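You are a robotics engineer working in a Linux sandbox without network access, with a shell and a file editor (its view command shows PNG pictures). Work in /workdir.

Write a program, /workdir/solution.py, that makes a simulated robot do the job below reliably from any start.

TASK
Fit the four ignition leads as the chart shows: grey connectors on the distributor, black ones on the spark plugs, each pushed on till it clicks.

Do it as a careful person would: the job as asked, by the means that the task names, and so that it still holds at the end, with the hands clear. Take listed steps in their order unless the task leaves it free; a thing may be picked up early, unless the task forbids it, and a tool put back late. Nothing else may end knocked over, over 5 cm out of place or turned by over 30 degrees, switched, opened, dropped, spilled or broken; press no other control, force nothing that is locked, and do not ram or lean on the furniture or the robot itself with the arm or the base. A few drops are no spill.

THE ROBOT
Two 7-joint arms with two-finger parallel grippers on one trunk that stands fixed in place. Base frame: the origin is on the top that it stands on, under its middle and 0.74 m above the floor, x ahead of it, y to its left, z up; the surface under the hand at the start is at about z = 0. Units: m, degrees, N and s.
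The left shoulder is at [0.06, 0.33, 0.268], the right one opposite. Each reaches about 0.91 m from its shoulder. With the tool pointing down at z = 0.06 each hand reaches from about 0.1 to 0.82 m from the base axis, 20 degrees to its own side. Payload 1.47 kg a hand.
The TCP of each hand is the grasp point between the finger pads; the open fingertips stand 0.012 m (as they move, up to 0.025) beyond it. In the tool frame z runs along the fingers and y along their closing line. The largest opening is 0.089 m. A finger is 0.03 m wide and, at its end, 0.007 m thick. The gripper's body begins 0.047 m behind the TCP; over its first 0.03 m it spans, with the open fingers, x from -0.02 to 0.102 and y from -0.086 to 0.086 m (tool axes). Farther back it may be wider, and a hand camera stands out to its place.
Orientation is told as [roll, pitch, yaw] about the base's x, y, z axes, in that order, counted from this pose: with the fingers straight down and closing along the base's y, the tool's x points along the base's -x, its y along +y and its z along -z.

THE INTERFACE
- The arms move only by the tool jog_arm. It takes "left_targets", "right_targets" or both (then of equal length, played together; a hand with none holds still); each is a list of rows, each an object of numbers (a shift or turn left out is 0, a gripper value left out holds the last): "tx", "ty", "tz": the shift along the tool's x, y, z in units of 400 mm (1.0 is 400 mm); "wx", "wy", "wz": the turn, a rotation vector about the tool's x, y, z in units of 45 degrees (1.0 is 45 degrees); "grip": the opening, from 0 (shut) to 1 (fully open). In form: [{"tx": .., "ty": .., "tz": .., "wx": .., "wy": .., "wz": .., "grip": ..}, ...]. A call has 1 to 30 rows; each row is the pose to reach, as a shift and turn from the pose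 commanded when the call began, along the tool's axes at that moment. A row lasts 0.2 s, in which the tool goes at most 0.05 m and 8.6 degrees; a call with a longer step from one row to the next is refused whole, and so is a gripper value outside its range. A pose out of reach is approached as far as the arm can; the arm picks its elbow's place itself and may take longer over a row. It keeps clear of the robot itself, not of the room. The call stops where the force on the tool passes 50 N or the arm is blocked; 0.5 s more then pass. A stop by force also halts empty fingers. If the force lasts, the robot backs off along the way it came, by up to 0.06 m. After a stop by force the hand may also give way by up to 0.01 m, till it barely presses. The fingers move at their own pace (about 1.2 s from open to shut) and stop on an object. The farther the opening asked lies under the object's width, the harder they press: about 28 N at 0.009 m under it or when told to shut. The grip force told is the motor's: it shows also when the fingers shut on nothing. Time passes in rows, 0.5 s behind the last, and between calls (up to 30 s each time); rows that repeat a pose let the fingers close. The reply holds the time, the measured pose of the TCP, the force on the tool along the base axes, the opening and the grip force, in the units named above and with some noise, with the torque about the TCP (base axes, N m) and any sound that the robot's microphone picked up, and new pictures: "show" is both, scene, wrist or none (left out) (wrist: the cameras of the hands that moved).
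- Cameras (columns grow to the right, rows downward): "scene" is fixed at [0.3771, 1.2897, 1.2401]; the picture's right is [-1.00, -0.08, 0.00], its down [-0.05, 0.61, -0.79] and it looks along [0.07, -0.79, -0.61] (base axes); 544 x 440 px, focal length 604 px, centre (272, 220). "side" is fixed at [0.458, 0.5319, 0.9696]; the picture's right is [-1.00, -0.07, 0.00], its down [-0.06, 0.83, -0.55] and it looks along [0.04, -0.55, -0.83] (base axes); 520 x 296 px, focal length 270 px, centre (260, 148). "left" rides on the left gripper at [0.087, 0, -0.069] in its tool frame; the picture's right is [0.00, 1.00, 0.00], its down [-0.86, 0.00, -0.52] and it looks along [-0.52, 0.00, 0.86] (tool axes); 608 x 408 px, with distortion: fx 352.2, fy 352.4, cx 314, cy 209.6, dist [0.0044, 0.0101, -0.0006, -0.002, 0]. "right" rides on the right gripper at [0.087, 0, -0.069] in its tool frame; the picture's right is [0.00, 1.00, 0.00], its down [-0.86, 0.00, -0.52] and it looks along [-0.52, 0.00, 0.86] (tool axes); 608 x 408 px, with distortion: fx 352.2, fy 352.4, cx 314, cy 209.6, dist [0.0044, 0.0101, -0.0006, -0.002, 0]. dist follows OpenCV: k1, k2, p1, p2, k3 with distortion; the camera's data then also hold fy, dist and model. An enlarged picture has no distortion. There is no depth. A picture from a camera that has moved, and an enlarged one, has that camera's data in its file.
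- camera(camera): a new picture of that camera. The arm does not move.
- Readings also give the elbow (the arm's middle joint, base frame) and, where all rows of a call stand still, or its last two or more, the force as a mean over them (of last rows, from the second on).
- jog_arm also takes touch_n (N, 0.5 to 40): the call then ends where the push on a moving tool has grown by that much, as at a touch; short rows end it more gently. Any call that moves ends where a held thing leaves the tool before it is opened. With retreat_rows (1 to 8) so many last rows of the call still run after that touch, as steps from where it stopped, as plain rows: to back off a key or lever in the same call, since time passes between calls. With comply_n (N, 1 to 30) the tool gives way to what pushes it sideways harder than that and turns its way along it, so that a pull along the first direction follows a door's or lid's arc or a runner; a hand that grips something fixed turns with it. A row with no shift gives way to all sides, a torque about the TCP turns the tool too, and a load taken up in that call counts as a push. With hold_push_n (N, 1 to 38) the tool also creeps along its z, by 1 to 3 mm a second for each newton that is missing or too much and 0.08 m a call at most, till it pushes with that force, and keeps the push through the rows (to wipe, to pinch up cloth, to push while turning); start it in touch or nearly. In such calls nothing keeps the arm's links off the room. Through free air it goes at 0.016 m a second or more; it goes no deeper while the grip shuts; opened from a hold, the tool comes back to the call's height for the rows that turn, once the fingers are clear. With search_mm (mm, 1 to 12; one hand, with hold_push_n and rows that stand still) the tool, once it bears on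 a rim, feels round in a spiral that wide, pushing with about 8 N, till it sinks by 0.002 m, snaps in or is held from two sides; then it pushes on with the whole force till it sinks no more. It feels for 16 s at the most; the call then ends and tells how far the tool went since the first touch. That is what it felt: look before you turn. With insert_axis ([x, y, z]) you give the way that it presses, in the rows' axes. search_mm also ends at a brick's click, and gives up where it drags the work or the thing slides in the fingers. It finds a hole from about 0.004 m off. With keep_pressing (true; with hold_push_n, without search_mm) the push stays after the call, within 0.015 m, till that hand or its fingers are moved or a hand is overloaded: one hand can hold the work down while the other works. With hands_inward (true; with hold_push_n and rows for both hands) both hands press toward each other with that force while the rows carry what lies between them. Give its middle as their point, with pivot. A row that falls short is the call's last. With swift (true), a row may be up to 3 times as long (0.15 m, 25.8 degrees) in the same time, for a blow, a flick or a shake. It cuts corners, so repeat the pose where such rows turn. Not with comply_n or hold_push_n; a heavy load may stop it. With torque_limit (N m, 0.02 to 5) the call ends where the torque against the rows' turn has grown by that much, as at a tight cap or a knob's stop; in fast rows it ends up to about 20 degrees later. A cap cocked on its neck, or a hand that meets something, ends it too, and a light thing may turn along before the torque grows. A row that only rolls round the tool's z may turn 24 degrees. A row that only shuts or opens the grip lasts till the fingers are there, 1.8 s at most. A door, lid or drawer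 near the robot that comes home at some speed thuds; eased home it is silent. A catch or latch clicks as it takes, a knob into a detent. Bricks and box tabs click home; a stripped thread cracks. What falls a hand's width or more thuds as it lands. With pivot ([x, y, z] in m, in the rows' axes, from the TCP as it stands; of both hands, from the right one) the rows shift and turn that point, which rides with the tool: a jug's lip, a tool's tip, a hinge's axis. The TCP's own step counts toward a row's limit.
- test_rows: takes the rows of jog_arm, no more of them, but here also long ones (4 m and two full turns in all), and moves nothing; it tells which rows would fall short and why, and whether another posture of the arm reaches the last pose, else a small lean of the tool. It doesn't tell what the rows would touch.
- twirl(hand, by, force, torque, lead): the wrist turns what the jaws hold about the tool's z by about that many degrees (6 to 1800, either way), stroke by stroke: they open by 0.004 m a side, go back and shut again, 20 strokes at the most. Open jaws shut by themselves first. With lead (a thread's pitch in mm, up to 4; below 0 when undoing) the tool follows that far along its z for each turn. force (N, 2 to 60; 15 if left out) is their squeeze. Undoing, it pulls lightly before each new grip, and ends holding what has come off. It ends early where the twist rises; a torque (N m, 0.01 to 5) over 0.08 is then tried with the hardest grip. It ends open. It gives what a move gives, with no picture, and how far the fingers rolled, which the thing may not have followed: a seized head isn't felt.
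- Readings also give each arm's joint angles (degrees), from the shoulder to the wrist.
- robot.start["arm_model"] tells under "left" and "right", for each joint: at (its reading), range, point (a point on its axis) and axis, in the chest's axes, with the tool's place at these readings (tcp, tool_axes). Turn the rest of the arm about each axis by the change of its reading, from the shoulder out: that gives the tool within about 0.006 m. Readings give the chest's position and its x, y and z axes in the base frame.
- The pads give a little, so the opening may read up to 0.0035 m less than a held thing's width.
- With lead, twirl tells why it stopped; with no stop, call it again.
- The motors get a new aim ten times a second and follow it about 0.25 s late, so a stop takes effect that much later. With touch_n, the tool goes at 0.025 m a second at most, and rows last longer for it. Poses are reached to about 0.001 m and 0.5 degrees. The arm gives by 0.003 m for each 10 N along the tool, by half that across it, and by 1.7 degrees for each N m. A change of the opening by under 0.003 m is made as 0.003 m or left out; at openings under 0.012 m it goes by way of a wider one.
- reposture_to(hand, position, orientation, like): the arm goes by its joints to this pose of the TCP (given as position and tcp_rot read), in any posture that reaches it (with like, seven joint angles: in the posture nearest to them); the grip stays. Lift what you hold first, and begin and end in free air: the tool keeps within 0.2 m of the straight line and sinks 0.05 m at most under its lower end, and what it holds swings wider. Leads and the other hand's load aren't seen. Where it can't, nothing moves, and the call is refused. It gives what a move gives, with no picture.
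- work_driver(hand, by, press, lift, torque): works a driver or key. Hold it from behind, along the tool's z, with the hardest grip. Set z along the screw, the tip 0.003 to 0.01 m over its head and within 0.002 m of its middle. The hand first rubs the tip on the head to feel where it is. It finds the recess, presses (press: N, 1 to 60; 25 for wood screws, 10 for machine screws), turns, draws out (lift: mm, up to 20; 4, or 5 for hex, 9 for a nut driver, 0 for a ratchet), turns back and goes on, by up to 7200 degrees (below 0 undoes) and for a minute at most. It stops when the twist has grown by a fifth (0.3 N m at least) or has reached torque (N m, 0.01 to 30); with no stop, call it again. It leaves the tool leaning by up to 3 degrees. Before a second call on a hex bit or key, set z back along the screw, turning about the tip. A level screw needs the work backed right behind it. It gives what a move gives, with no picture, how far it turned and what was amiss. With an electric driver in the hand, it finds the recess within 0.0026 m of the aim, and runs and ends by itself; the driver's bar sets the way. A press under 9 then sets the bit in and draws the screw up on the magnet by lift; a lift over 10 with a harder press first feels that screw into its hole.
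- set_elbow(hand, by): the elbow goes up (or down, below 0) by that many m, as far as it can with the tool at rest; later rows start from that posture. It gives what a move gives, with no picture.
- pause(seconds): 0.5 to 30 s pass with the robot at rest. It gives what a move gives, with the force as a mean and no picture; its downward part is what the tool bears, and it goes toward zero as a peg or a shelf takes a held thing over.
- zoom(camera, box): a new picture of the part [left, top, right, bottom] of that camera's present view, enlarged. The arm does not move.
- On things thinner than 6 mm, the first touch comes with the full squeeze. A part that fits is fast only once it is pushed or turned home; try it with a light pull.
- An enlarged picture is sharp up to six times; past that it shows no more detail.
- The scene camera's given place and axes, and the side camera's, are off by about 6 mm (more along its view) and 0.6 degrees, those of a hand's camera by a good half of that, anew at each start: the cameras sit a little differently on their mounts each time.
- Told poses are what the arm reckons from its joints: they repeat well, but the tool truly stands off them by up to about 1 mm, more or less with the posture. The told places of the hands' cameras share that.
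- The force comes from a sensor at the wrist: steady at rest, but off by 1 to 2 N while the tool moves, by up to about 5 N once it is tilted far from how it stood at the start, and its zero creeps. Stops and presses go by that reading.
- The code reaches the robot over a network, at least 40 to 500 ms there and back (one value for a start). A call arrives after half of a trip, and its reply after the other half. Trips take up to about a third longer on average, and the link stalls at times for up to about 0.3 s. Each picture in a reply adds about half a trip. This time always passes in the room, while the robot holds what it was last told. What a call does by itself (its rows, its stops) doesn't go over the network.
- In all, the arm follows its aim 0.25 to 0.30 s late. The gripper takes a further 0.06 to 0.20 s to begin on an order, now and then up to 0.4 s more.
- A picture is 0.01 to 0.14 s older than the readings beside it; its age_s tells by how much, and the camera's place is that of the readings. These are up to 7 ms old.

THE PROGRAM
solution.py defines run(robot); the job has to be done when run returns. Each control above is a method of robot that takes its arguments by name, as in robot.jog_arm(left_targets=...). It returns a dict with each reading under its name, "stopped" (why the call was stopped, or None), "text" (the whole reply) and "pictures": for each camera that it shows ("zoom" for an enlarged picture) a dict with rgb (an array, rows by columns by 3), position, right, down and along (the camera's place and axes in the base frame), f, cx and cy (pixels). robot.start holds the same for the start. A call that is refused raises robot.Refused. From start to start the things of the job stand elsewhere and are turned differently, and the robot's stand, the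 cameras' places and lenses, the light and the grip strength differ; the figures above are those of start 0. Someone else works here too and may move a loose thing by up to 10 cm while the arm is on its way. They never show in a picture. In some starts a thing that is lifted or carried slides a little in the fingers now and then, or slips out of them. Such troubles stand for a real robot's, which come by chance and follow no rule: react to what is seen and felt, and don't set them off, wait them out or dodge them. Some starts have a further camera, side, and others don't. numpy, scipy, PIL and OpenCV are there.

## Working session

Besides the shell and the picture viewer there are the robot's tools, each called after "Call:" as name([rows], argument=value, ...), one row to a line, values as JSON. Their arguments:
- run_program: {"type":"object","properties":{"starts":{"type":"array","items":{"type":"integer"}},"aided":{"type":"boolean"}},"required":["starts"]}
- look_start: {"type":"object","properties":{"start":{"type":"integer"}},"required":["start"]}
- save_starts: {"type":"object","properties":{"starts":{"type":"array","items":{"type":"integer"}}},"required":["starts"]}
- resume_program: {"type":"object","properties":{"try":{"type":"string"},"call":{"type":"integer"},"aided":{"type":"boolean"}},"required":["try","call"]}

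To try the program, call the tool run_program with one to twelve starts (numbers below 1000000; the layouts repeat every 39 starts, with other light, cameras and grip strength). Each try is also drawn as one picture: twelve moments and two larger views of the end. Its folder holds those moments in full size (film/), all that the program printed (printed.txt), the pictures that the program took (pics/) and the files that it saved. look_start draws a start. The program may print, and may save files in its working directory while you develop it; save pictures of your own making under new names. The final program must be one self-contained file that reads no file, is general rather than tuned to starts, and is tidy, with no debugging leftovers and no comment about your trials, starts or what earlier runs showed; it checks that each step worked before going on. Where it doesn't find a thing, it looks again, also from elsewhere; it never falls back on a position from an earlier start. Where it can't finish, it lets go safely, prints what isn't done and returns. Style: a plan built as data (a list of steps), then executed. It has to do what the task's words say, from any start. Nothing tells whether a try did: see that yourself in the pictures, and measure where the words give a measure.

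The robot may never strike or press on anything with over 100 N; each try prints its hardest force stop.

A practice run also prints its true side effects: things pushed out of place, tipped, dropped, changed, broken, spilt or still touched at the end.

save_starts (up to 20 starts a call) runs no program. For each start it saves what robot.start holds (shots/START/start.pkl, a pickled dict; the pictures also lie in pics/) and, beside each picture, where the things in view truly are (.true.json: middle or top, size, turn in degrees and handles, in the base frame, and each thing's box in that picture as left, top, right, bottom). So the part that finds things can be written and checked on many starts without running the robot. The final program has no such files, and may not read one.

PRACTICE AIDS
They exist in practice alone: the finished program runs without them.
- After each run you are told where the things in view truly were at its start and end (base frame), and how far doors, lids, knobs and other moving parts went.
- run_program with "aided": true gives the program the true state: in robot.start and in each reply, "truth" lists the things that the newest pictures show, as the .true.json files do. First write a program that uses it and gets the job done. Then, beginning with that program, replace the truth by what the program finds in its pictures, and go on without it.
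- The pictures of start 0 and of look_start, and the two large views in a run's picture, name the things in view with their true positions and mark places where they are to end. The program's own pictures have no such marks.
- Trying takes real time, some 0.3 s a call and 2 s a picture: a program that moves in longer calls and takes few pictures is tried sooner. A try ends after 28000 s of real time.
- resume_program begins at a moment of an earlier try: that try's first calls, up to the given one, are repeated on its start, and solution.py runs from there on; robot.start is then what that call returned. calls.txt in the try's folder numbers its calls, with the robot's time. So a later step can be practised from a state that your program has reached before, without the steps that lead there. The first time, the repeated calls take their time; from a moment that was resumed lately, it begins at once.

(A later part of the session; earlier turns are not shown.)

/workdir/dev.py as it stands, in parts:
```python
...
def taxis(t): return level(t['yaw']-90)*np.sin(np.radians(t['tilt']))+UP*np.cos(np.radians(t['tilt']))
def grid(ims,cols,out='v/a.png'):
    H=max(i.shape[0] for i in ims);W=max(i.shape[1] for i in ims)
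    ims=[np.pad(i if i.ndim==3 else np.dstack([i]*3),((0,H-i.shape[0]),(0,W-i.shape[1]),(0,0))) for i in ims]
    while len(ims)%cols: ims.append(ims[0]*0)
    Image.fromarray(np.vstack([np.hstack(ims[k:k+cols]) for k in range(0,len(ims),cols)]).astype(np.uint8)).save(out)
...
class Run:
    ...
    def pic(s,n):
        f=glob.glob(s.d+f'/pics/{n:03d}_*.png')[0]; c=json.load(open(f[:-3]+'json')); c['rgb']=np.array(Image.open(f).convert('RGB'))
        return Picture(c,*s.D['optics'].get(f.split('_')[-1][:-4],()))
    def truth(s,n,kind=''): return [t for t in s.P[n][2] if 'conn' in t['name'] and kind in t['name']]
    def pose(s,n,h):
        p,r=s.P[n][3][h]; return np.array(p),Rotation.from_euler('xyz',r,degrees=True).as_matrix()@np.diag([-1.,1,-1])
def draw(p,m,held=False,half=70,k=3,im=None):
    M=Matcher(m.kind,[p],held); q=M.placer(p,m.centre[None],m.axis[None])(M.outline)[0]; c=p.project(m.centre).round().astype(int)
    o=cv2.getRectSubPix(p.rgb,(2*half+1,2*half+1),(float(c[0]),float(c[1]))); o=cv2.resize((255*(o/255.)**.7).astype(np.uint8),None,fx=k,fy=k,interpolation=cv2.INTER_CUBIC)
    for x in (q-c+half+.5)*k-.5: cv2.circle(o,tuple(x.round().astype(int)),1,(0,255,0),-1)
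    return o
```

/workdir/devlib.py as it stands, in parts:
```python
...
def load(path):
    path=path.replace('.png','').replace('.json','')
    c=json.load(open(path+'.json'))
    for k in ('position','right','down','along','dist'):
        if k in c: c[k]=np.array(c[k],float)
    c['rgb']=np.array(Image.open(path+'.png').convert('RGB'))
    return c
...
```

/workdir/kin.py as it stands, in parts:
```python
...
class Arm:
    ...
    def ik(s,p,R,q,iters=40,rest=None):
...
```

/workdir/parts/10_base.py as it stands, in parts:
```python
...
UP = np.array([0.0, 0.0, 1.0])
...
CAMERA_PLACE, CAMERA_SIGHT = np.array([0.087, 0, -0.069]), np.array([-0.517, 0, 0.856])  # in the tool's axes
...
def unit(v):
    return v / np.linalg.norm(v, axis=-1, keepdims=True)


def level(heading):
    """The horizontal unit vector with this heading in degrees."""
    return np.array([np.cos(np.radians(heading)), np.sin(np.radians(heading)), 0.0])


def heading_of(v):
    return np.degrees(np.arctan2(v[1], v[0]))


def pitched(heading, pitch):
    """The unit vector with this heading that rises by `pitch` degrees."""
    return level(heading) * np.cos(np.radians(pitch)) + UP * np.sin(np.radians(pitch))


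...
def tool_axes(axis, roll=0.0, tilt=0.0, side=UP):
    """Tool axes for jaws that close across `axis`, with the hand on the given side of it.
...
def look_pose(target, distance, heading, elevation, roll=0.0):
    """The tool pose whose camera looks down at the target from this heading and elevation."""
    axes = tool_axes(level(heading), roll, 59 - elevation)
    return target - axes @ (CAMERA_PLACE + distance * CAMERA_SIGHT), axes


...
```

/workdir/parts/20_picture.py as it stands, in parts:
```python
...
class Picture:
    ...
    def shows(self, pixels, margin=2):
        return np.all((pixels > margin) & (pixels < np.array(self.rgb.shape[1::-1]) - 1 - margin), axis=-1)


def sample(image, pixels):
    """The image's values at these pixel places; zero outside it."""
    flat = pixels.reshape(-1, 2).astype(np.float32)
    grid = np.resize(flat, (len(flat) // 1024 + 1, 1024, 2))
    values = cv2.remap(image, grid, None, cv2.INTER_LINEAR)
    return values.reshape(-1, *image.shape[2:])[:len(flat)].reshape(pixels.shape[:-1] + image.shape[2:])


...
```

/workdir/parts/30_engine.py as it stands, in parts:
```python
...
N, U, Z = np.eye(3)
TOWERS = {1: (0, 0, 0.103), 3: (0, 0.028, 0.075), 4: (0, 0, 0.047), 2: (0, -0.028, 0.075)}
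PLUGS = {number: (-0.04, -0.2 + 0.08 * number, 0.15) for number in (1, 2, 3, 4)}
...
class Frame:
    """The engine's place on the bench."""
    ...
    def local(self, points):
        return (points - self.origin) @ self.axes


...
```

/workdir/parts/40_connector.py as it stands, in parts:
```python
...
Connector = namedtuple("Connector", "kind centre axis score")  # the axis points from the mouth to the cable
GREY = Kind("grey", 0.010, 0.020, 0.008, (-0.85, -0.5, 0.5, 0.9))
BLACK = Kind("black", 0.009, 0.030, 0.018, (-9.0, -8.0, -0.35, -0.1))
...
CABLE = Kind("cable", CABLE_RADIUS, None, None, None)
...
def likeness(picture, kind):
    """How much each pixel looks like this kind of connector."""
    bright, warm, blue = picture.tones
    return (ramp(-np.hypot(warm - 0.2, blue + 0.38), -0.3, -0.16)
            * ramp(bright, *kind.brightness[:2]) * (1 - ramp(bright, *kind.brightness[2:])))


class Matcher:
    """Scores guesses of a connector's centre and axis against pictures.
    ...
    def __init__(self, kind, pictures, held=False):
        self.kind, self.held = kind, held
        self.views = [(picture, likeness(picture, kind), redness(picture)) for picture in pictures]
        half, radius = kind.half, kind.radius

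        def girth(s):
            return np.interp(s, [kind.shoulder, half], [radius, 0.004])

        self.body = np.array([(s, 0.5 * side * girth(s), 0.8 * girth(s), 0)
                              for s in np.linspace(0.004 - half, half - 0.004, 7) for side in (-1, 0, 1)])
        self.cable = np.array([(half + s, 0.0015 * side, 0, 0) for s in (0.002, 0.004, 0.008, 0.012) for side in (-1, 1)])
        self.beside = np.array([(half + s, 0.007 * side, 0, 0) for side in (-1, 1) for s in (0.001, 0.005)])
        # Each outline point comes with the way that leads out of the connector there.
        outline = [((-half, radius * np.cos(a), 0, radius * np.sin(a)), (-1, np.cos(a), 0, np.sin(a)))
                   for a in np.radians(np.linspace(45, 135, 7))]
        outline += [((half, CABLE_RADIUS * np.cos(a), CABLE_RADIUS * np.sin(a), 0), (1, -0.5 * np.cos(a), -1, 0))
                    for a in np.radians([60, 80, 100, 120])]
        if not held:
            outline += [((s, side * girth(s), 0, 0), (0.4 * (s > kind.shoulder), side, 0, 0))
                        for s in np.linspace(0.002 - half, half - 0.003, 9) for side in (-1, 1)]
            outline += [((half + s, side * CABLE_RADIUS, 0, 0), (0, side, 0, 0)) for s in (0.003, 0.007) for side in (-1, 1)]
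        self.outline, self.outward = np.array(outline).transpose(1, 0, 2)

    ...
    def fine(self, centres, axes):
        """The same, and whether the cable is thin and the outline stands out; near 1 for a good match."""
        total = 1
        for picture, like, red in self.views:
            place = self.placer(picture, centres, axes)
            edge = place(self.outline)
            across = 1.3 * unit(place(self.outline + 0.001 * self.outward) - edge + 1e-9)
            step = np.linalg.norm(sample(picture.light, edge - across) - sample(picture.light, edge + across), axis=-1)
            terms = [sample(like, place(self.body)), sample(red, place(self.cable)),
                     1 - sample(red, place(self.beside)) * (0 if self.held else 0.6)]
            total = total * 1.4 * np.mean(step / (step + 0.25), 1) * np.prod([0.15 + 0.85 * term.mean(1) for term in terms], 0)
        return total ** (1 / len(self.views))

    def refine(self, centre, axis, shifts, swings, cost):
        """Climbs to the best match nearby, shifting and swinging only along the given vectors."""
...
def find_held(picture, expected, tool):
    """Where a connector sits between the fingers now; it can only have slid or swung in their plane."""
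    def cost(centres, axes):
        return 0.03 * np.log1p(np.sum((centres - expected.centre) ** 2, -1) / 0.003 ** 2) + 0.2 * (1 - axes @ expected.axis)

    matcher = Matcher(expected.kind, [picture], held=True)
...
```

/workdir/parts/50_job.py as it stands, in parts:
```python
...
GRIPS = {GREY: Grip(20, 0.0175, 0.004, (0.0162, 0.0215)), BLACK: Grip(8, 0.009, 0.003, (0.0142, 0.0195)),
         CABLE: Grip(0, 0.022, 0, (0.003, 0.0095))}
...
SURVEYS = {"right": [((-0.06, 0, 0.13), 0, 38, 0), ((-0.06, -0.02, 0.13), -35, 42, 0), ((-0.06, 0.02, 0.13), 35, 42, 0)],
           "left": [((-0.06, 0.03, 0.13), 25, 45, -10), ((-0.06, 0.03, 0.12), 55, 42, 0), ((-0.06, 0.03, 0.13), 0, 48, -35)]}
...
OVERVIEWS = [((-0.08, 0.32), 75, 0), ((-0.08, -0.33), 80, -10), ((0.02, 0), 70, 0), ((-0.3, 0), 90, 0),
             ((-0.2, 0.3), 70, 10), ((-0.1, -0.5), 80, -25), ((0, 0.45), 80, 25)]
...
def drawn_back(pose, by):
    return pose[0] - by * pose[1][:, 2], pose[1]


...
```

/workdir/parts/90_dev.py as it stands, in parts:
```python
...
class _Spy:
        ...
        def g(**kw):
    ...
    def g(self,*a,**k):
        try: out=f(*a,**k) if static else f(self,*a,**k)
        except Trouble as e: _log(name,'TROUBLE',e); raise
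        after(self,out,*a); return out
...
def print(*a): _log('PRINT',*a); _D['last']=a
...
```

```bash
cd /workdir && cat > reach.py <<'EOF'
from dev import *
from kin import Arm
S0=pickle.load(open('shots/0/start.pkl','rb'))
ARMS={h:Arm(S0,h) for h in ('left','right')}
PL=[Frame(x,y,0,h) for x,y,h in [(.470,-.096,45),(.505,-.061,45),(.470,-.025,45),(.505,-.131,45),(.54,-.096,45),(.3645,-.3,0),(.3645,-.2,0)]]
def solve(hand,pose):
    A=ARMS[hand]; place,axes=pose
    b=heading_of(place-A.point[0]); tw=(heading_of(axes[:,0])-b+180)%360-180
    q0=np.array([b,10,0,90,0,85,-tw],float)
    q,e=A.ik(place,axes,q0,60,rest=q0*[1,1,0,1,0,1,1])
    return q,e
HOLD={'grey':Connector(GREY,np.array([-.0035,0,.02]),np.array([np.cos(np.radians(20)),0,-np.sin(np.radians(20))]),1),
      'black':Connector(BLACK,np.array([-.003,0,.0093]),np.array([np.cos(np.radians(8)),0,-np.sin(np.radians(8))]),1),
      'cable':Connector(CABLE,np.array([0,0,.022]),np.array([1.,0,0]),1)}
def carry(kind,centre,axis,roll=0):
    hold=HOLD[kind]; axes=tool_axes(axis,roll)@tool_axes(hold.axis,side=-UP).T
    return centre-axes@hold.centre,axes
def row(name,hand,f):
    out=[]
    for E in PL:
        q,e=solve(hand,f(E)); out.append(f"{q[3]:4.0f}/{q[6]:<4.0f}" if e<1e-3 else f" X{e*1000:<3.0f}    ")
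    print(f"{name:34s}",' '.join(out))
if __name__=='__main__':
    for h in SURVEYS:
        for t,he,el,ro in SURVEYS[h]: row(f'survey {h} {he}',h,lambda E:look_pose(E(t),.26,E.heading+he,el,ro))
    for (n,u),el,ro in OVERVIEWS: row(f'over {n} {u}','right',lambda E:look_pose(E(n,u,0),.42,E.heading,el,ro))
    row('home r','right',lambda E:(E(-.05,-.25,.33),tool_axes(E.n)))
    for n,u,z,he,p in [(-0.1,-0.3,0.3,None,30),(-0.15,-0.24,0.43,None,40),(-0.17,0.15,0.44,20,40),(-0.05,0.28,0.43,10,30)]:
        row(f'present {n} {u}','right',lambda E:carry('grey',E(n,u,z),pitched(E.heading if he is None else he,p)))
    for h,side,z,k in(('right',80,.22,'grey'),('right',80,.22,'cable'),('left',-100,.25,'black')):
        row('hang '+h,h,lambda E:carry(k,E(.01,.3,z)-.076*level(-10)-.05*level(side)+.183*UP,pitched(-10,20)))
    for h,side,z in(('left',80,.22),('right',-100,.25)):
        for sw in(25,-25,0): row(f'see {h} {sw}',h,lambda E:drawn_back((E(.01,.3,z),tool_axes(pitched(side+sw+180,70),0,10,level(side+sw))),.14))
    row('front r1','right',lambda E:carry('grey',E(-.01,.13,.33),pitched(E.heading-15,10),15))
    row('front r2','right',lambda E:carry('grey',E(.04,.05,.27),E.n,10))
    row('front l','left',lambda E:carry('black',E(.04,.23,.27),E.n,-20))
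    for k,ro in((4,0),(3,0),(2,12),(1,0)):
        _,u,z=TOWERS[k]
        row(f'tower {k} top','right',lambda E:carry('grey',E(.045,u,.25),E.n,ro))
        row(f'tower {k}','right',lambda E:carry('grey',E(.045,u,z),E.n,ro))
        row(f'  left','left',lambda E:carry('black',E(.04,u+.18,.27),E.n,-20))
        row(f'  left','left',lambda E:carry('black',E(.06,u+.18,.22),E.n,-20))
    for k,ro in((4,0),(3,0),(2,-15),(1,-30)):
        _,u,z=PLUGS[k]
        row(f'plug {k} top','left',lambda E:carry('black',E(.04,u,.23),E.n,ro))
        row(f'plug {k}','left',lambda E:carry('black',E(.015,u,z),E.n,ro))
        row(f'plug {k} in','left',lambda E:carry('black',E(-.04,u,z),E.n,ro))
EOF
python reach.py
```

```text
survey right 0                       76/-12    55/-12    59/-7     72/-17    47/-16   118/4     115/16  
survey right -35                     82/11     64/13     72/17     74/6      54/9     127/22    129/36  
survey right 35                      97/-34    83/-35    82/-30    96/-40    82/-40   124/-14   115/-2  
survey left 25                      121/102   119/96    129/91    110/107   109/101    78/51     98/34  
survey left 55                      X244      X288      X27       X267      X299       84/79    103/62  
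survey left 0                       143/48    141/40    149/37    134/51    132/43    103/11    120/12  
over -0.08 0.32                     122/32    113/29    108/34    126/24    117/22    121/64    102/70  
over -0.08 -0.33                    111/-57   103/-51   111/-47   101/-61    94/-55   147/-55   155/-35 
over 0.02 0                          97/-15    84/-13    87/-8     94/-20    80/-18   130/5     127/21  
over -0.3 0                         158/-62   160/-50   163/-32   155/-75   156/-63   146/152   146/125 
over -0.2 0.3                       141/16    134/13    131/21    142/7     135/5     144/62    131/72  
over -0.1 -0.5                      113/-62   105/-55   114/-49   103/-67    95/-60   152/-68   163/-51 
over 0 0.45                         130/5     121/2     118/9     132/-3    122/-5    141/51    127/66  
home r                               81/-43    68/-39    79/-35    69/-46    53/-43   126/-41   134/-25 
present -0.1 -0.3                    92/-55    83/-51    94/-48    80/-58    70/-53   133/-59   143/-45 
present -0.15 -0.24                  93/-59    88/-54    96/-50    83/-62    77/-57   121/-62   128/-41 
present -0.17 0.15                  121/36    117/35    114/45    122/24    118/25    124/38    116/52  
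present -0.05 0.28                   91/60     82/57     76/63     95/54     86/52    100/44     82/52  
hang right                           91/83     81/81     74/86     95/77     85/75    102/61     86/69  
hang right                           94/95     86/91     76/95    100/90     92/86    112/74     95/81  
hang left                           121/-15   124/-7    126/-12   119/-8    121/-0    107/9     117/6   
see left 25                         172/-85   166/-86   163/-81   173/-86   167/-89   165/-93   163/-93 
see left -25                        X235      X234      X207      X264      X253      X298      X257    
see left 0                          138/172   X85       X5        X40       X239      X330      X291    
see right 25                        146/-105  137/-108  139/-105  142/-110  133/-111  129/-120  127/-114
see right -25                       172/37    166/34    160/47    176/17    169/14    X6        169/-4  
see right 0                         170/-48   161/-61   161/-45   168/-63   159/-75   157/-93   153/-89 
front r1                             96/2      83/3      85/8      93/-3     80/-2    124/26    119/39  
front r2                             69/-13    40/-11    47/-6     63/-17   X2        113/2     110/13  
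front l                             146/55    144/48    150/43    140/62    137/53    108/31    119/18  
tower 4 top                          70/-12    43/-12    49/-7     65/-17    27/-17   115/4     111/15  
tower 4                              91/-10    73/-10    76/-6     87/-14    69/-14   132/3     128/12  
  left                              140/62    137/53    144/48    132/65    129/59    100/37    114/25  
  left                              145/56    142/49    149/44    136/60    134/54    102/34    116/22  
tower 3 top                          72/-9     47/-9     50/-4     68/-14    39/-14   114/7     109/19  
tower 3                              91/-8     74/-8     76/-4     88/-12    70/-12   131/6     125/15  
  left                              143/57    141/51    147/45    136/64    134/56    104/34    117/21  
  left                              149/54    146/46    153/42    141/58    138/51    106/31    119/18  
tower 2 top                          60/-21   X8         35/-14    50/-25   X22       115/-10   115/2   
tower 2                              82/-22    62/-20    69/-17    75/-26    52/-24   131/-14   131/-5  
  left                              135/64    133/56    140/51    127/68    124/61     95/40    110/28  
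  left                              140/59    137/52    145/47    131/63    129/57     97/37    112/26  
tower 1 top                          70/-12    43/-12    49/-7     65/-17    27/-17   115/4     111/15  
tower 1                              88/-11    70/-10    73/-6     84/-15    65/-14   130/3     126/13  
  left                              140/62    137/53    144/48    132/65    129/59    100/37    114/25  
  left                              145/56    142/49    149/44    136/60    134/54    102/34    116/22  
plug 4 top                          114/79    112/74    122/69    103/83    101/78     61/28     92/49  
plug 4                              123/82    121/77    131/71    111/84    110/79     77/25    105/50  
plug 4 in                           X4        123/83    133/78    112/90    111/85     87/25    107/9   
plug 3 top                           95/84     93/79    105/76     80/85     77/80    X92        68/23  
plug 3                              104/86    102/81    114/78     89/87     88/82     47/42     83/21  
plug 3 in                           104/91    104/86    116/84     90/92     90/87     62/40     91/22  
plug 2 top                           93/81     91/76    104/73     78/83     75/79    X19        68/30  
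plug 2                              101/83     99/78    112/75     86/86     84/80     42/47     82/27  
plug 2 in                           101/90    101/84    114/82     86/91     86/85     59/45     91/28  
plug 1 top                           90/79     88/72    102/68     73/80     70/74    X27        67/34  
plug 1                               96/79     94/71    108/67     79/80     77/74    X3         79/32  
plug 1 in                            96/88     96/80    109/77     80/88     79/81     51/48     88/33  
```

```bash
cd /workdir && cat > reach2.py <<'EOF'
from reach import *
SH={'left':np.array([.06,.33,.268]),'right':np.array([.06,-.33,.268])}
A=ARMS['right']; print(np.linalg.norm(A.point[3]-A.point[1]),np.linalg.norm(A.point[5]-A.point[3]))
def margin(hand,pose):
    z=pose[1][:,2]; F=pose[0]-.2467*z; d=SH[hand]-F; e=unit(d-z*(d@z)); return .6445-np.linalg.norm(F+.076*e-SH[hand])
def row(name,hand,f): print(f"{name:34s}",' '.join(f"{margin(hand,f(E))*1000:5.0f}" for E in PL))
if __name__=='__main__':
    row('old front r2','right',lambda E:carry('grey',E(.04,.05,.27),E.n,10))
    row('old tower 2 top','right',lambda E:carry('grey',E(.045,-.028,.25),E.n,12))
    row('old plug 3 top','left',lambda E:carry('black',E(.04,.04,.23),E.n,0))
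    row('front r2','right',lambda E:carry('grey',E(.03,.05,.23),pitched(E.heading,15),5))
    for k,ro in((4,0),(3,0),(2,12),(1,0)):
        _,u,z=TOWERS[k]
        row(f'tower {k} top','right',lambda E:carry('grey',E(.04,u,.2),pitched(E.heading,10),ro))
        row(f'tower {k}','right',lambda E:carry('grey',E(.04,u,z),E.n,ro))
    for k,ros in((4,(0,-10)),(3,(0,-10,-20)),(2,(-15,-25,-30)),(1,(-30,-35,-40))):
        _,u,z=PLUGS[k]
        for ro in ros:
            row(f'plug {k} {ro} top','left',lambda E:carry('black',E(.012,u,.19),pitched(E.heading,5),ro))
            row(f'plug {k} {ro}','left',lambda E:carry('black',E(.002,u,z),E.n,ro))
    for h in SURVEYS:
        for t,he,el,ro in SURVEYS[h]: row(f'survey {h} {he}',h,lambda E:look_pose(E(t),.26,E.heading+he,el,ro)); print('    z',look_pose(PL[0](t),.26,45+he,el,ro)[0][2])
    for (n,u),el,ro in OVERVIEWS: row(f'over {n} {u}','right',lambda E:look_pose(E(n,u,0),.42,E.heading,el,ro)); print('    ',PL[0].local(look_pose(PL[0](n,u,0),.42,45,el,ro)[0]))
    row('home r','right',lambda E:(E(-.05,-.25,.33),tool_axes(E.n)))
    row('home r','right',lambda E:(E(-.1,-.2,.36),tool_axes(E.n)))
EOF
python reach2.py
```

```text
0.2976726725784548 0.35120274771134696
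old front r2                          47     3    10    36    -7   187   175
old tower 2 top                       30   -13    -1    14   -28   192   195
old plug 3 top                       119   111   155    74    66   -21    55
front r2                             141    97   103   131    88   273   252
tower 4 top                          118    73    80   106    62   263   247
tower 4                              111    62    69    99    51   272   255
tower 3 top                          123    78    83   113    69   260   239
tower 3                              112    64    68   102    55   264   242
tower 2 top                           95    52    65    77    35   262   265
tower 2                               85    38    51    67    21   265   267
tower 1 top                          118    73    80   106    62   263   247
tower 1                              102    54    61    90    44   260   243
plug 4 0 top                         211   207   252   165   162    82   158
plug 4 0                             226   220   266   179   174    86   163
plug 4 -10 top                       257   252   297   211   207   120   193
plug 4 -10                           272   266   312   225   219   125   198
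plug 3 0 top                         137   133   180    90    87    17    98
plug 3 0                             150   145   192   102    97    21   102
plug 3 -10 top                       183   179   225   136   133    57   136
plug 3 -10                           195   190   238   148   143    61   140
plug 3 -20 top                       228   224   270   181   177    95   172
plug 3 -20                           239   234   282   191   186    98   176
plug 2 -15 top                       130   126   174    82    79    10    92
plug 2 -15                           140   136   184    92    88    13    96
plug 2 -25 top                       173   169   217   125   121    47   129
plug 2 -25                           182   177   226   133   129    50   132
plug 2 -30 top                       193   189   237   145   141    64   145
plug 2 -30                           201   196   245   152   147    67   149
plug 1 -30 top                       115   111   160    66    63    -4    81
plug 1 -30                           121   117   167    72    69    -2    84
plug 1 -35 top                       133   129   178    84    81    12    97
plug 1 -35                           138   134   184    89    85    14    99
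plug 1 -40 top                       149   146   195   100    97    26   111
plug 1 -40                           153   150   199   104   100    28   113
survey right 0                        65    21    27    54    11   207   193
    z 0.25636680212547214
survey right -35                      78    38    53    58    19   243   253
    z 0.2629858920877316
survey right 35                      127    83    80   125    81   228   191
    z 0.2629858920877316
survey left 25                       218   212   254   175   169    82   151
    z 0.26543733621694776
survey left 55                       236   231   273   192   188   101   170
    z 0.2529858920877316
survey left 0                        333   323   365   288   279   163   226
    z 0.24606606906293854
over -0.08 0.32                      221   187   166   238   202   218   145
     [-0.035  0.32   0.315]
over -0.08 -0.33                     176   147   176   142   115   338   376
     [-0.063 -0.275  0.313]
over 0.02 0                          127    86    93   115    74   258   242
     [ 0.092 -0.     0.31 ]
over -0.3 0                          396   403   416   378   383   336   335
     [-0.338  0.     0.316]
over -0.2 0.3                        307   274   263   312   279   322   260
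     [-0.128  0.246  0.305]
over -0.1 -0.5                       184   156   189   146   120   363   417
     [-0.083 -0.366  0.288]
over 0 0.45                          263   221   209   271   228   310   243
     [0.017 0.316 0.288]
home r                                77    46    71    48    17   241   274
home r                               116    87   110    89    61   256   278
```

```bash
cd /workdir && python - <<'EOF'
s=open('dev.py').read()
s=s.replace("f=glob.glob(s.d+f'/pics/{n:03d}_*.png')[0];","F=sorted((f for f in glob.glob(s.d+'/pics/*.png') if '/000_' not in f),key=lambda f:int(os.path.basename(f).split('_')[0])); f=F[sorted(s.P).index(n)];")
open('dev.py','w').write(s)
EOF
cat > t9.py <<'EOF'
from dev import *
R=Run('018_start39')
ims=[R.pic(n).rgb for n in (213,215,217,191,193,262) if n in R.P]
print([n for n in R.P if 180<n<220])
grid(ims,3)
EOF
python t9.py
```

```text
[182, 184, 187, 193, 213, 215, 217]
```

View /workdir/v/a.png

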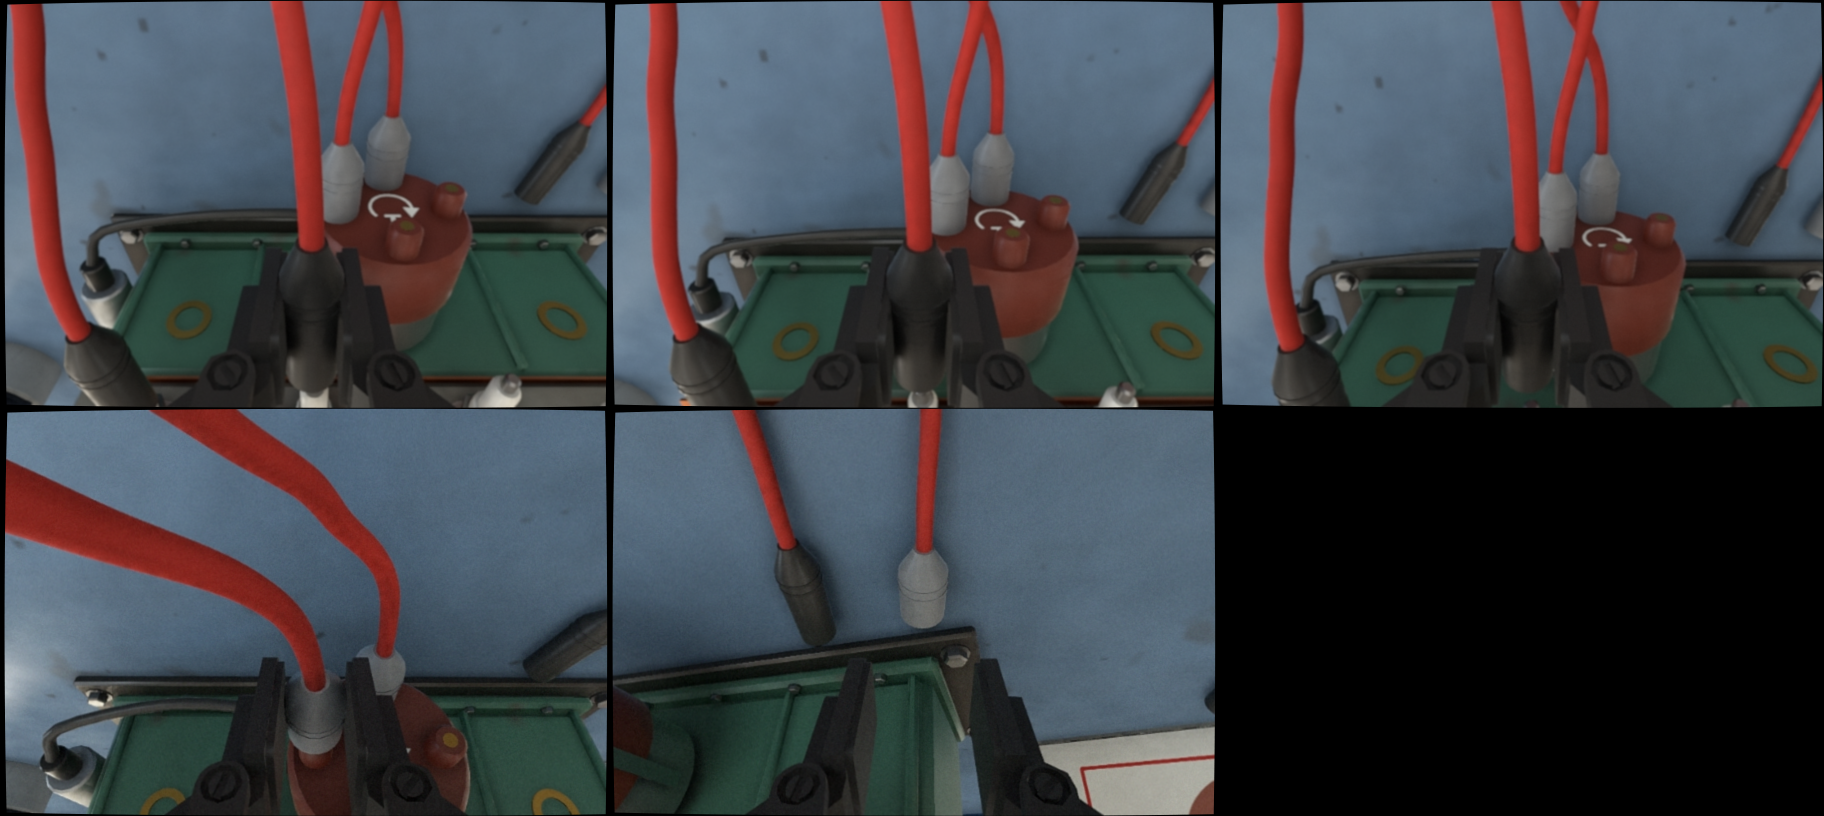

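```bash
cd /workdir && cat > t10.py <<'EOF'
from dev import *
R=Run('018_start39'); ims=[]
for n in (213,215,217):
    p=R.pic(n); pl,ax=R.pose(n,'left'); t=min(R.truth(n,'black'),key=lambda t:np.linalg.norm(t['centre']-pl)); a=taxis(t); a*=np.sign(a@ax[:,0])
    T=Connector(BLACK,np.array(t['centre']),a,1)
    print(n,'true',ax.T@(T.centre-pl)*1000,np.degrees(np.arctan2(-(ax.T@a)[2],(ax.T@a)[0])),Matcher(BLACK,[p],True).fine(T.centre[None],a[None]))
    h=HOLD=Connector(BLACK,pl+ax@np.array([-.003,0,.0093]),ax@np.array([np.cos(np.radians(8)),0,-np.sin(np.radians(8))]),1)
    m=find_held(p,h,ax); print('   fit',ax.T@(m.centre-pl)*1000,np.degrees(np.arctan2(-(ax.T@m.axis)[2],(ax.T@m.axis)[0])),m.score)
    ims+=[draw(p,T,True,95,3),draw(p,m,True,95,3)]
grid(ims[::2]+ims[1::2],3)
EOF
python t10.py
```

```text
Traceback (most recent call last):
  File "/workdir/t10.py", line 4, in <module>
    p=R.pic(n); pl,ax=R.pose(n,'left'); t=min(R.truth(n,'black'),key=lambda t:np.linalg.norm(t['centre']-pl)); a=taxis(t); a*=np.sign(a@ax[:,0])
                      ~~~~~~^^^^^^^^^^
  File "/workdir/dev.py", line 24, in pose
    p,r=s.P[n][3][h]; return np.array(p),Rotation.from_euler('xyz',r,degrees=True).as_matrix()@np.diag([-1.,1,-1])
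                                         ~~~~~~~~~~~~~~~~~~~^^^^^^^^^^^^^^^^^^^^^^
  File "scipy/spatial/transform/_rotation.pyx", line 1428, in scipy.spatial.transform._rotation.Rotation.from_euler
  File "scipy/spatial/transform/_rotation.pyx", line 541, in scipy.spatial.transform._rotation._format_angles
ValueError: Expected `angles` to be at most 2-dimensional with width equal to number of axes specified, got () for shape
```

```bash
cd /workdir && python - <<'EOF'
s=open('dev.py').read()
s=s.replace("""p,r=s.P[n][3][h]; return np.array(p),Rotation.from_euler('xyz',r,degrees=True).as_matrix()@np.diag([-1.,1,-1])""",
"""p,A=s.pic(n).told; al=unit(CAMERA_SIGHT); C=np.column_stack([[0,1,0],np.cross(al,[0,1,0]),al]); ax=A@C.T; return p-ax@CAMERA_PLACE,ax""")
open('dev.py','w').write(s)
EOF
python t10.py
```

```text
213 true [0.632 0.895 7.296] 5.081696068071965 [0.659]
   fit [-1.683  0.001 10.793] 2.744345381416221 0.8631453493396565
215 true [1.074 1.584 7.705] 5.321808423878881 [0.397]
   fit [-3.22  -0.     9.051] -3.556999372906909 0.9947424673449488
217 true [0.947 1.633 8.228] 4.9556668169920135 [0.299]
   fit [-1.8    0.001 10.66 ] 2.344298119662451 0.8044095480630412
```

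View /workdir/v/a.png

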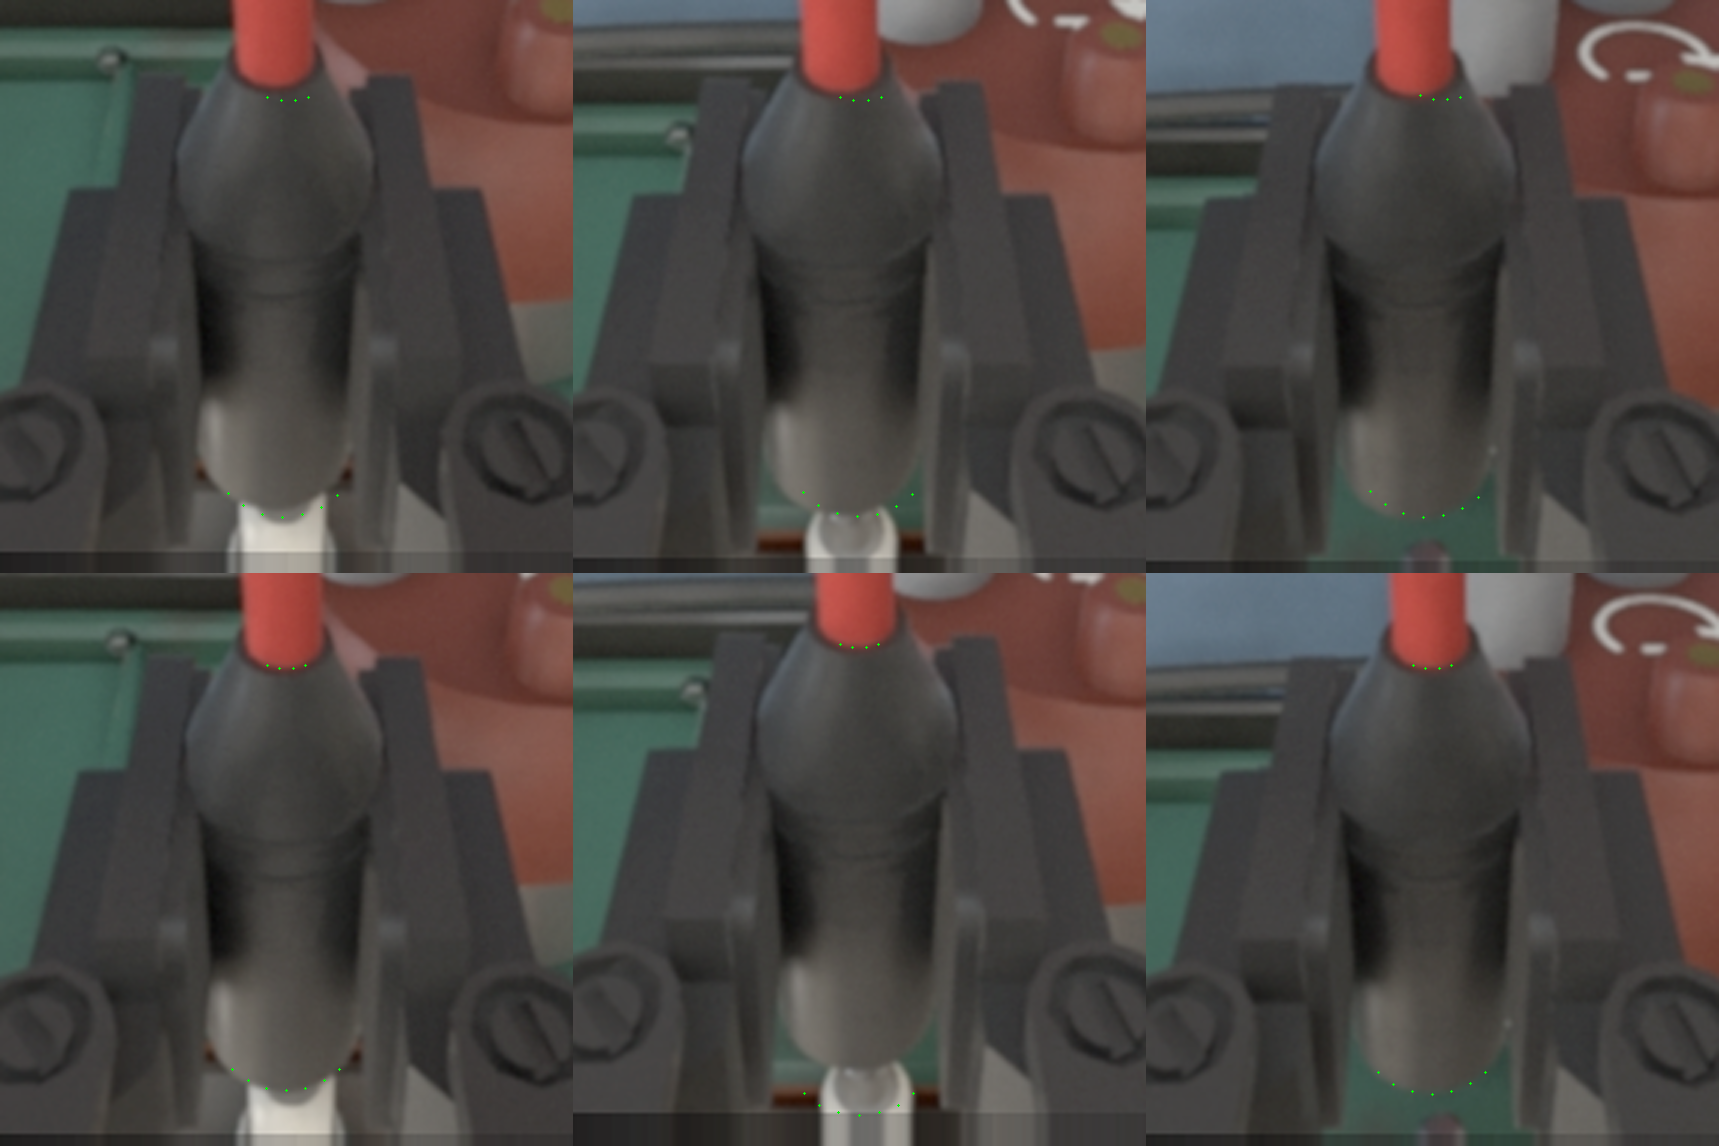

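```bash
cd /workdir && cp -r parts parts_018 && python - <<'EOF'
s=open('parts/40_connector.py').read()
s=s.replace("""        if not held:
            outline +=""","""        self.lip = np.array([point for point, _ in outline[:7]]) * [1, 0.85, 1, 0.85] + [0.001, 0, 0, 0]
        if not held:
            outline +=""")
s=s.replace("""axis=-1)
            terms = [sample(like, place(self.body)), sample(red, place(self.cable)),
                     1 - sample(red, place(self.beside)) * (0 if self.held else 0.6)]
""","""axis=-1)
            step = np.where(picture.shows(edge, 4), step, 0.15)
            terms = [sample(like, place(self.body)), sample(red, place(self.cable)),
                     sample(like, place(self.lip)) if self.held else 1 - 0.6 * sample(red, place(self.beside))]
""")
s=s.replace("""        return 0.03 * np.log1p(np.sum((centres - expected.centre) ** 2, -1) / 0.003 ** 2) + 0.2 * (1 - axes @ expected.axis)
""","""        slid, swung = np.sum((centres - expected.centre) ** 2, -1), np.sum((axes - expected.axis) ** 2, -1)
        return 0.03 * np.log1p(slid / 0.003 ** 2 + swung / 0.1 ** 2)
""")
open('parts/40_connector.py','w').write(s)
EOF
cat > t11.py <<'EOF'
from dev import *
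import re
for d in sorted(glob.glob('runs/'+sys.argv[1])):
    R=Run(os.path.basename(d))
    for l in open(d+'/log.txt'):
        if 'inhand' not in l: continue
        n=int(l[1:].split()[0]); h='left' if 'left' in l else 'right'; K=BLACK if h=='left' else GREY
        p=R.pic(n); pl,ax=R.pose(n,h); t=min(R.truth(n,K.name),key=lambda t:np.linalg.norm(t['centre']-pl)); a=taxis(t); a*=np.sign(a@ax[:,0])
        c=ax.T@(np.array(t['centre'])-pl); g=GRIPS[K]; z=.0093 if K is BLACK else .0205
        m=find_held(p,Connector(K,pl+ax@np.array([-.003,0,z]),ax@np.array([np.cos(np.radians(g.tilt)),0,-np.sin(np.radians(g.tilt))]),1),ax)
        pit=lambda a:np.degrees(np.arctan2(-(ax.T@a)[2],(ax.T@a)[0]))
        print(d[-7:],n,K.name,'true',(c*1000).round(1),round(pit(a),1),'fit',(ax.T@(m.centre-pl)*1000).round(1),round(pit(m.axis),1),round(m.score,2))
EOF
python t11.py '018_*'
```

```text
start39 95 grey true [-3.5 -0.1 21.8] 22.8 fit [-3.3  0.  20.2] 21.2 0.93
start39 112 black true [-1.3  1.7 10.9] 8.1 fit [ 6.  -0.  19.5] 31.5 0.65
start39 193 grey true [-2.7  0.3 21. ] 23.0 fit [-3.2 -0.  20.3] 21.2 1.13
start39 213 black true [0.6 0.9 7.3] 5.1 fit [-1.7  0.  10.8] 2.8 0.73
start39 215 black true [1.1 1.6 7.7] 5.3 fit [-1.7 -0.  10.7] 2.6 0.76
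start39 217 black true [0.9 1.6 8.2] 5.0 fit [-1.8  0.  10.7] 2.4 0.78
start43 59 grey true [-1.3  0.4 21. ] 19.7 fit [-2.3 -0.  21.3] 17.6 1.05
start43 80 black true [-0.9  1.9 11.6] 6.9 fit [-1.   0.  11.7] 7.3 0.65
start43 135 grey true [-1.3 -0.  20.8] 19.9 fit [-2.5 -0.  21. ] 17.2 1.06
start49 59 grey true [-2.1 -0.7 20.3] 20.0 fit [-2.8  0.  20.7] 17.8 0.92
start49 77 black true [-0.5  0.4  9.2] 6.8 fit [-2.4  0.  10. ] 6.1 1.01
start49 164 grey true [-1.9 -0.5 18.8] 23.8 fit [-3.4  0.  20.1] 21.3 1.0
start49 183 black true [ 1.8 -0.   7.5] 8.5 fit [-2.4 -0.  10. ] 6.0 1.02
start49 246 grey true [ 0.6 -0.8 24.1] 19.4 fit [ 0.2  0.  23.7] 18.1 0.92
start49 267 black true [-0.9  1.1  8.6] 6.9 fit [-2.7  0.   9.7] 6.0 0.98
start49 357 grey true [-2.3 -0.2 18.6] 23.6 fit [-3.5 -0.  20. ] 21.1 1.03
start49 377 black true [0.3 0.2 7.1] 8.2 fit [-2.8 -0.   9.5] 5.9 0.96
```

```bash
cd /workdir && cat > t12.py <<'EOF'
from dev import *
ims=[]
for r,n in (('018_start39',112),('018_start43',80),('018_start39',215)):
    p=Run(r).pic(n); c=lambda a:cv2.resize(a[220:408,230:400],None,fx=3,fy=3)
    ims+=[c(p.rgb),c(likeness(p,BLACK)*255)]
    print(p.tones[:,360:395:4,312])
grid(ims[::2]+ims[1::2],3)
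EOF
python t12.py
```

```text
[[-0.549 -0.536 -0.511 -0.498 -0.482 -0.452 -0.433 -0.145 -0.104]
 [ 0.25   0.253  0.249  0.253  0.256  0.257  0.259  0.246  0.234]
 [-0.495 -0.498 -0.482 -0.489 -0.494 -0.492 -0.494 -0.471 -0.459]]
[[-0.563 -0.576 -0.552 -0.533 -0.477 -0.453 -0.483 -0.406 -0.424]
 [ 0.252  0.272  0.269  0.274  0.274  0.257  0.265  0.259  0.283]
 [-0.497 -0.502 -0.518 -0.533 -0.538 -0.51  -0.536 -0.502 -0.55 ]]
[[-0.638 -0.63  -0.614 -0.61  -0.628 -0.599 -0.598 -0.613 -0.39 ]
 [ 0.262  0.256  0.265  0.261  0.267  0.256  0.259  0.26   0.238]
 [-0.508 -0.505 -0.511 -0.498 -0.506 -0.5   -0.492 -0.507 -0.447]]
```

View /workdir/v/a.png

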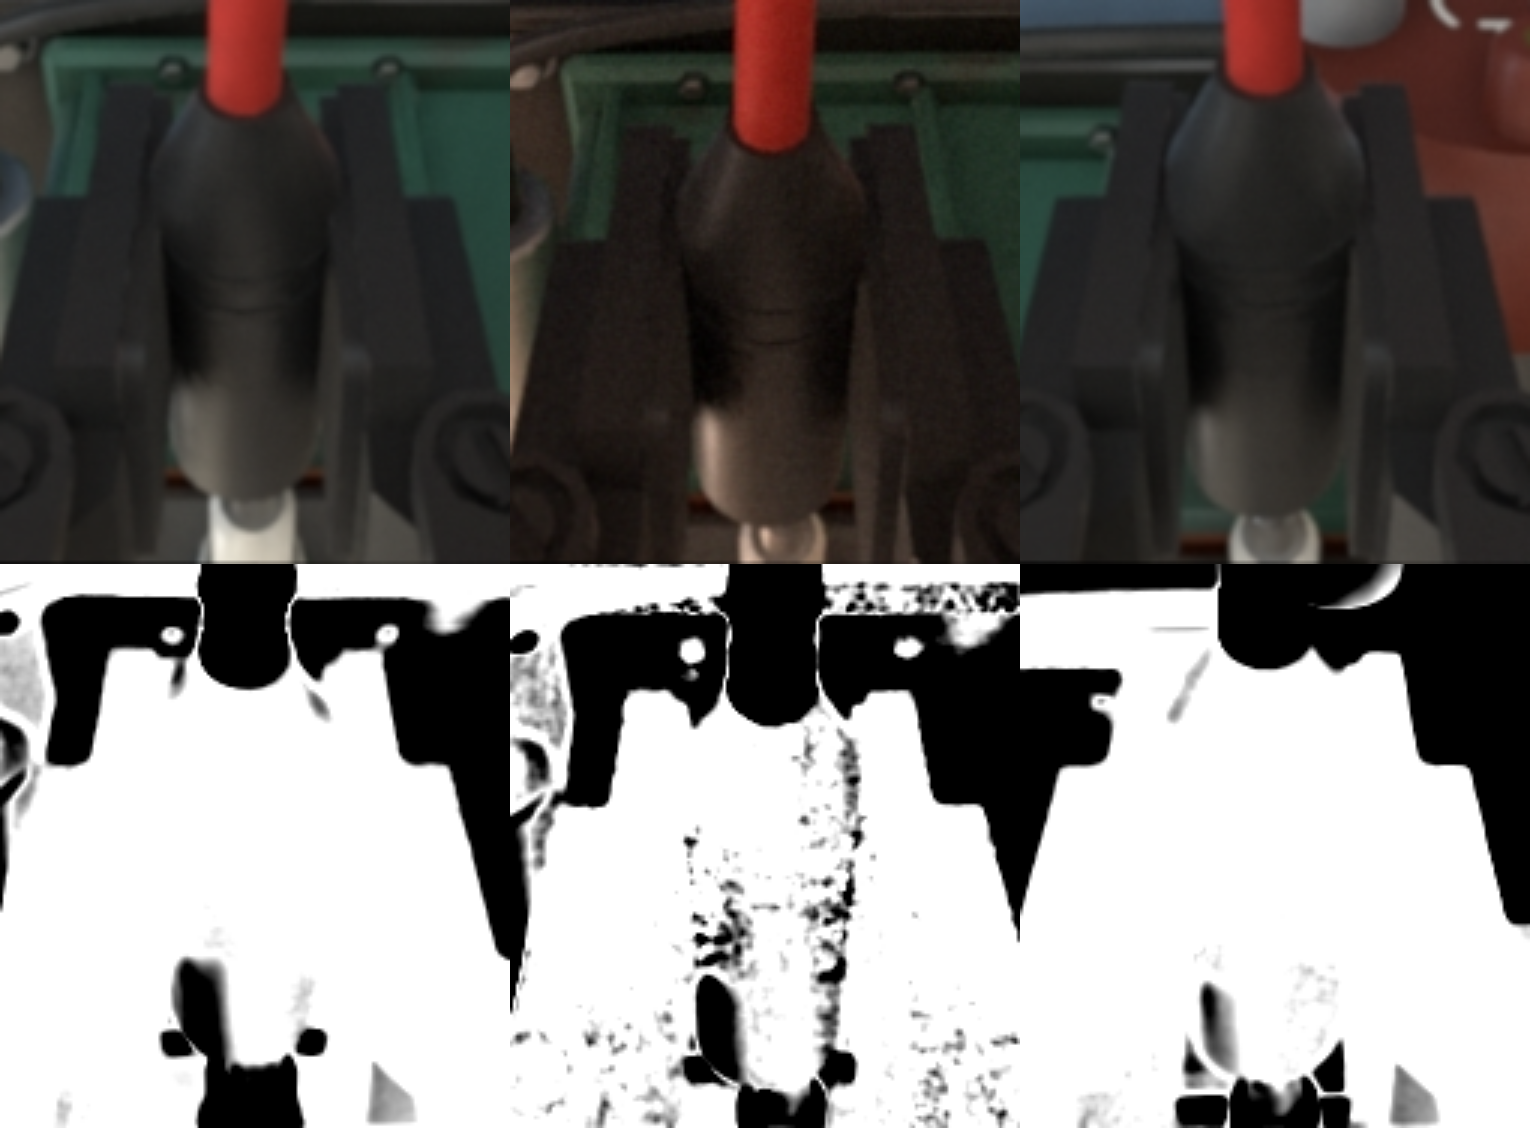

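```bash
cd /workdir && python - <<'EOF'
s=open('parts/40_connector.py').read()
s=s.replace("""        self.lip = np.array([point for point, _ in outline[:7]]) * [1, 0.85, 1, 0.85] + [0.001, 0, 0, 0]
""","")
s=s.replace("sample(like, place(self.lip)) if self.held else 1 - 0.6 * sample(red, place(self.beside))]","1 - sample(red, place(self.beside)) * (0 if self.held else 0.6)]")
s=s.replace("return 0.03 * np.log1p(slid","return 0.06 * np.log1p(slid")
open('parts/40_connector.py','w').write(s)
EOF
python t11.py '018_*'
```

```text
start39 95 grey true [-3.5 -0.1 21.8] 22.8 fit [-3.3  0.  20.2] 21.2 0.92
start39 112 black true [-1.3  1.7 10.9] 8.1 fit [-1.8 -0.  10.7] 7.0 0.85
start39 193 grey true [-2.7  0.3 21. ] 23.0 fit [-3.2 -0.  20.3] 21.2 1.13
start39 213 black true [0.6 0.9 7.3] 5.1 fit [-1.7  0.  10.8] 2.8 0.83
start39 215 black true [1.1 1.6 7.7] 5.3 fit [-1.7 -0.  10.7] 2.5 0.84
start39 217 black true [0.9 1.6 8.2] 5.0 fit [-1.8  0.  10.6] 2.4 0.76
start43 59 grey true [-1.3  0.4 21. ] 19.7 fit [-2.3 -0.  21.3] 17.6 1.05
start43 80 black true [-0.9  1.9 11.6] 6.9 fit [-1.   0.  11.7] 7.1 0.85
start43 135 grey true [-1.3 -0.  20.8] 19.9 fit [-2.6 -0.  21. ] 17.2 1.06
start49 59 grey true [-2.1 -0.7 20.3] 20.0 fit [-2.8  0.  20.7] 17.9 0.91
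start49 77 black true [-0.5  0.4  9.2] 6.8 fit [-2.4  0.  10. ] 6.1 1.0
start49 164 grey true [-1.9 -0.5 18.8] 23.8 fit [-3.4  0.  20.1] 21.3 1.0
start49 183 black true [ 1.8 -0.   7.5] 8.5 fit [-2.4 -0.  10. ] 6.0 1.01
start49 246 grey true [ 0.6 -0.8 24.1] 19.4 fit [ 0.2  0.  23.7] 18.1 0.89
start49 267 black true [-0.9  1.1  8.6] 6.9 fit [-2.7  0.   9.7] 6.0 0.98
start49 357 grey true [-2.3 -0.2 18.6] 23.6 fit [-3.5 -0.  20. ] 21.1 1.03
start49 377 black true [0.3 0.2 7.1] 8.2 fit [-2.8 -0.   9.5] 5.9 0.96
```

```bash
cd /workdir && cat > t13.py <<'EOF'
from dev import *
R=Run('018_start49'); N=sorted(R.P)[-4:]; E=R.E['right']
SE={GREY:.0135,BLACK:.027}
P=[R.pic(n) for n in N]
for K,T in((GREY,TOWERS),(BLACK,PLUGS)):
    for k,tip in T.items():
        seat=E(np.add(tip,(K.half-SE[K],0,0))); o=[]
        for p in P:
            M=Matcher(K,[p]); off=np.arange(-.005,.03,.0005); best=None
            m=M.refine(seat,E.n,.0007*np.eye(3),.02*np.eye(3),no_cost)
            sc=M.fine(seat+off[:,None]*E.n,np.tile(E.n,(len(off),1)))
            o.append(f"{off[sc.argmax()]*1000:5.1f}:{sc.max():.2f}/{m.score:.2f}")
        t=min(R.truth(N[0],K.name),key=lambda t:np.linalg.norm(t['centre']-seat))
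        print(K.name,k,o,E.local(np.array(t['centre']))-E.local(seat))
grid([p.rgb for p in P],2)
EOF
python t13.py
```

```text
grey 1 [' -1.0:0.83/0.99', ' -0.0:0.90/0.99', ' -0.5:0.70/0.96', ' -0.5:0.77/0.99'] [ 0.001 -0.     0.   ]
grey 3 [' -0.0:0.92/0.94', '  1.0:0.70/0.75', ' -0.5:0.70/0.75', ' -0.0:0.90/0.92'] [ 0.    -0.001  0.   ]
grey 4 [' -1.0:0.48/0.52', ' -0.5:0.63/0.69', '  2.0:0.20/0.23', '  1.0:0.33/0.38'] [ 0.001 -0.     0.   ]
grey 2 [' -0.5:0.59/0.79', ' -0.5:0.89/0.97', '  1.0:0.38/0.44', ' -0.5:0.71/0.92'] [ 0.001 -0.     0.   ]
black 1 ['  0.5:0.92/1.00', ' -0.0:0.94/0.97', '  0.5:1.16/1.16', '  0.5:1.08/1.08'] [0.001 0.001 0.001]
black 2 ['  1.0:0.74/0.74', ' -0.0:0.63/0.65', '  1.5:0.85/0.89', ' -0.0:0.66/0.68'] [0. 0. 0.]
black 3 ['  0.5:0.99/1.00', ' -1.0:0.90/0.91', '  0.5:0.72/0.73', ' -0.0:0.66/0.71'] [ 0.001 -0.     0.   ]
black 4 ['  1.0:1.03/1.07', ' -0.0:1.02/1.14', '  0.5:0.96/0.96', ' -0.0:0.94/0.99'] [0.001 0.    0.   ]
```

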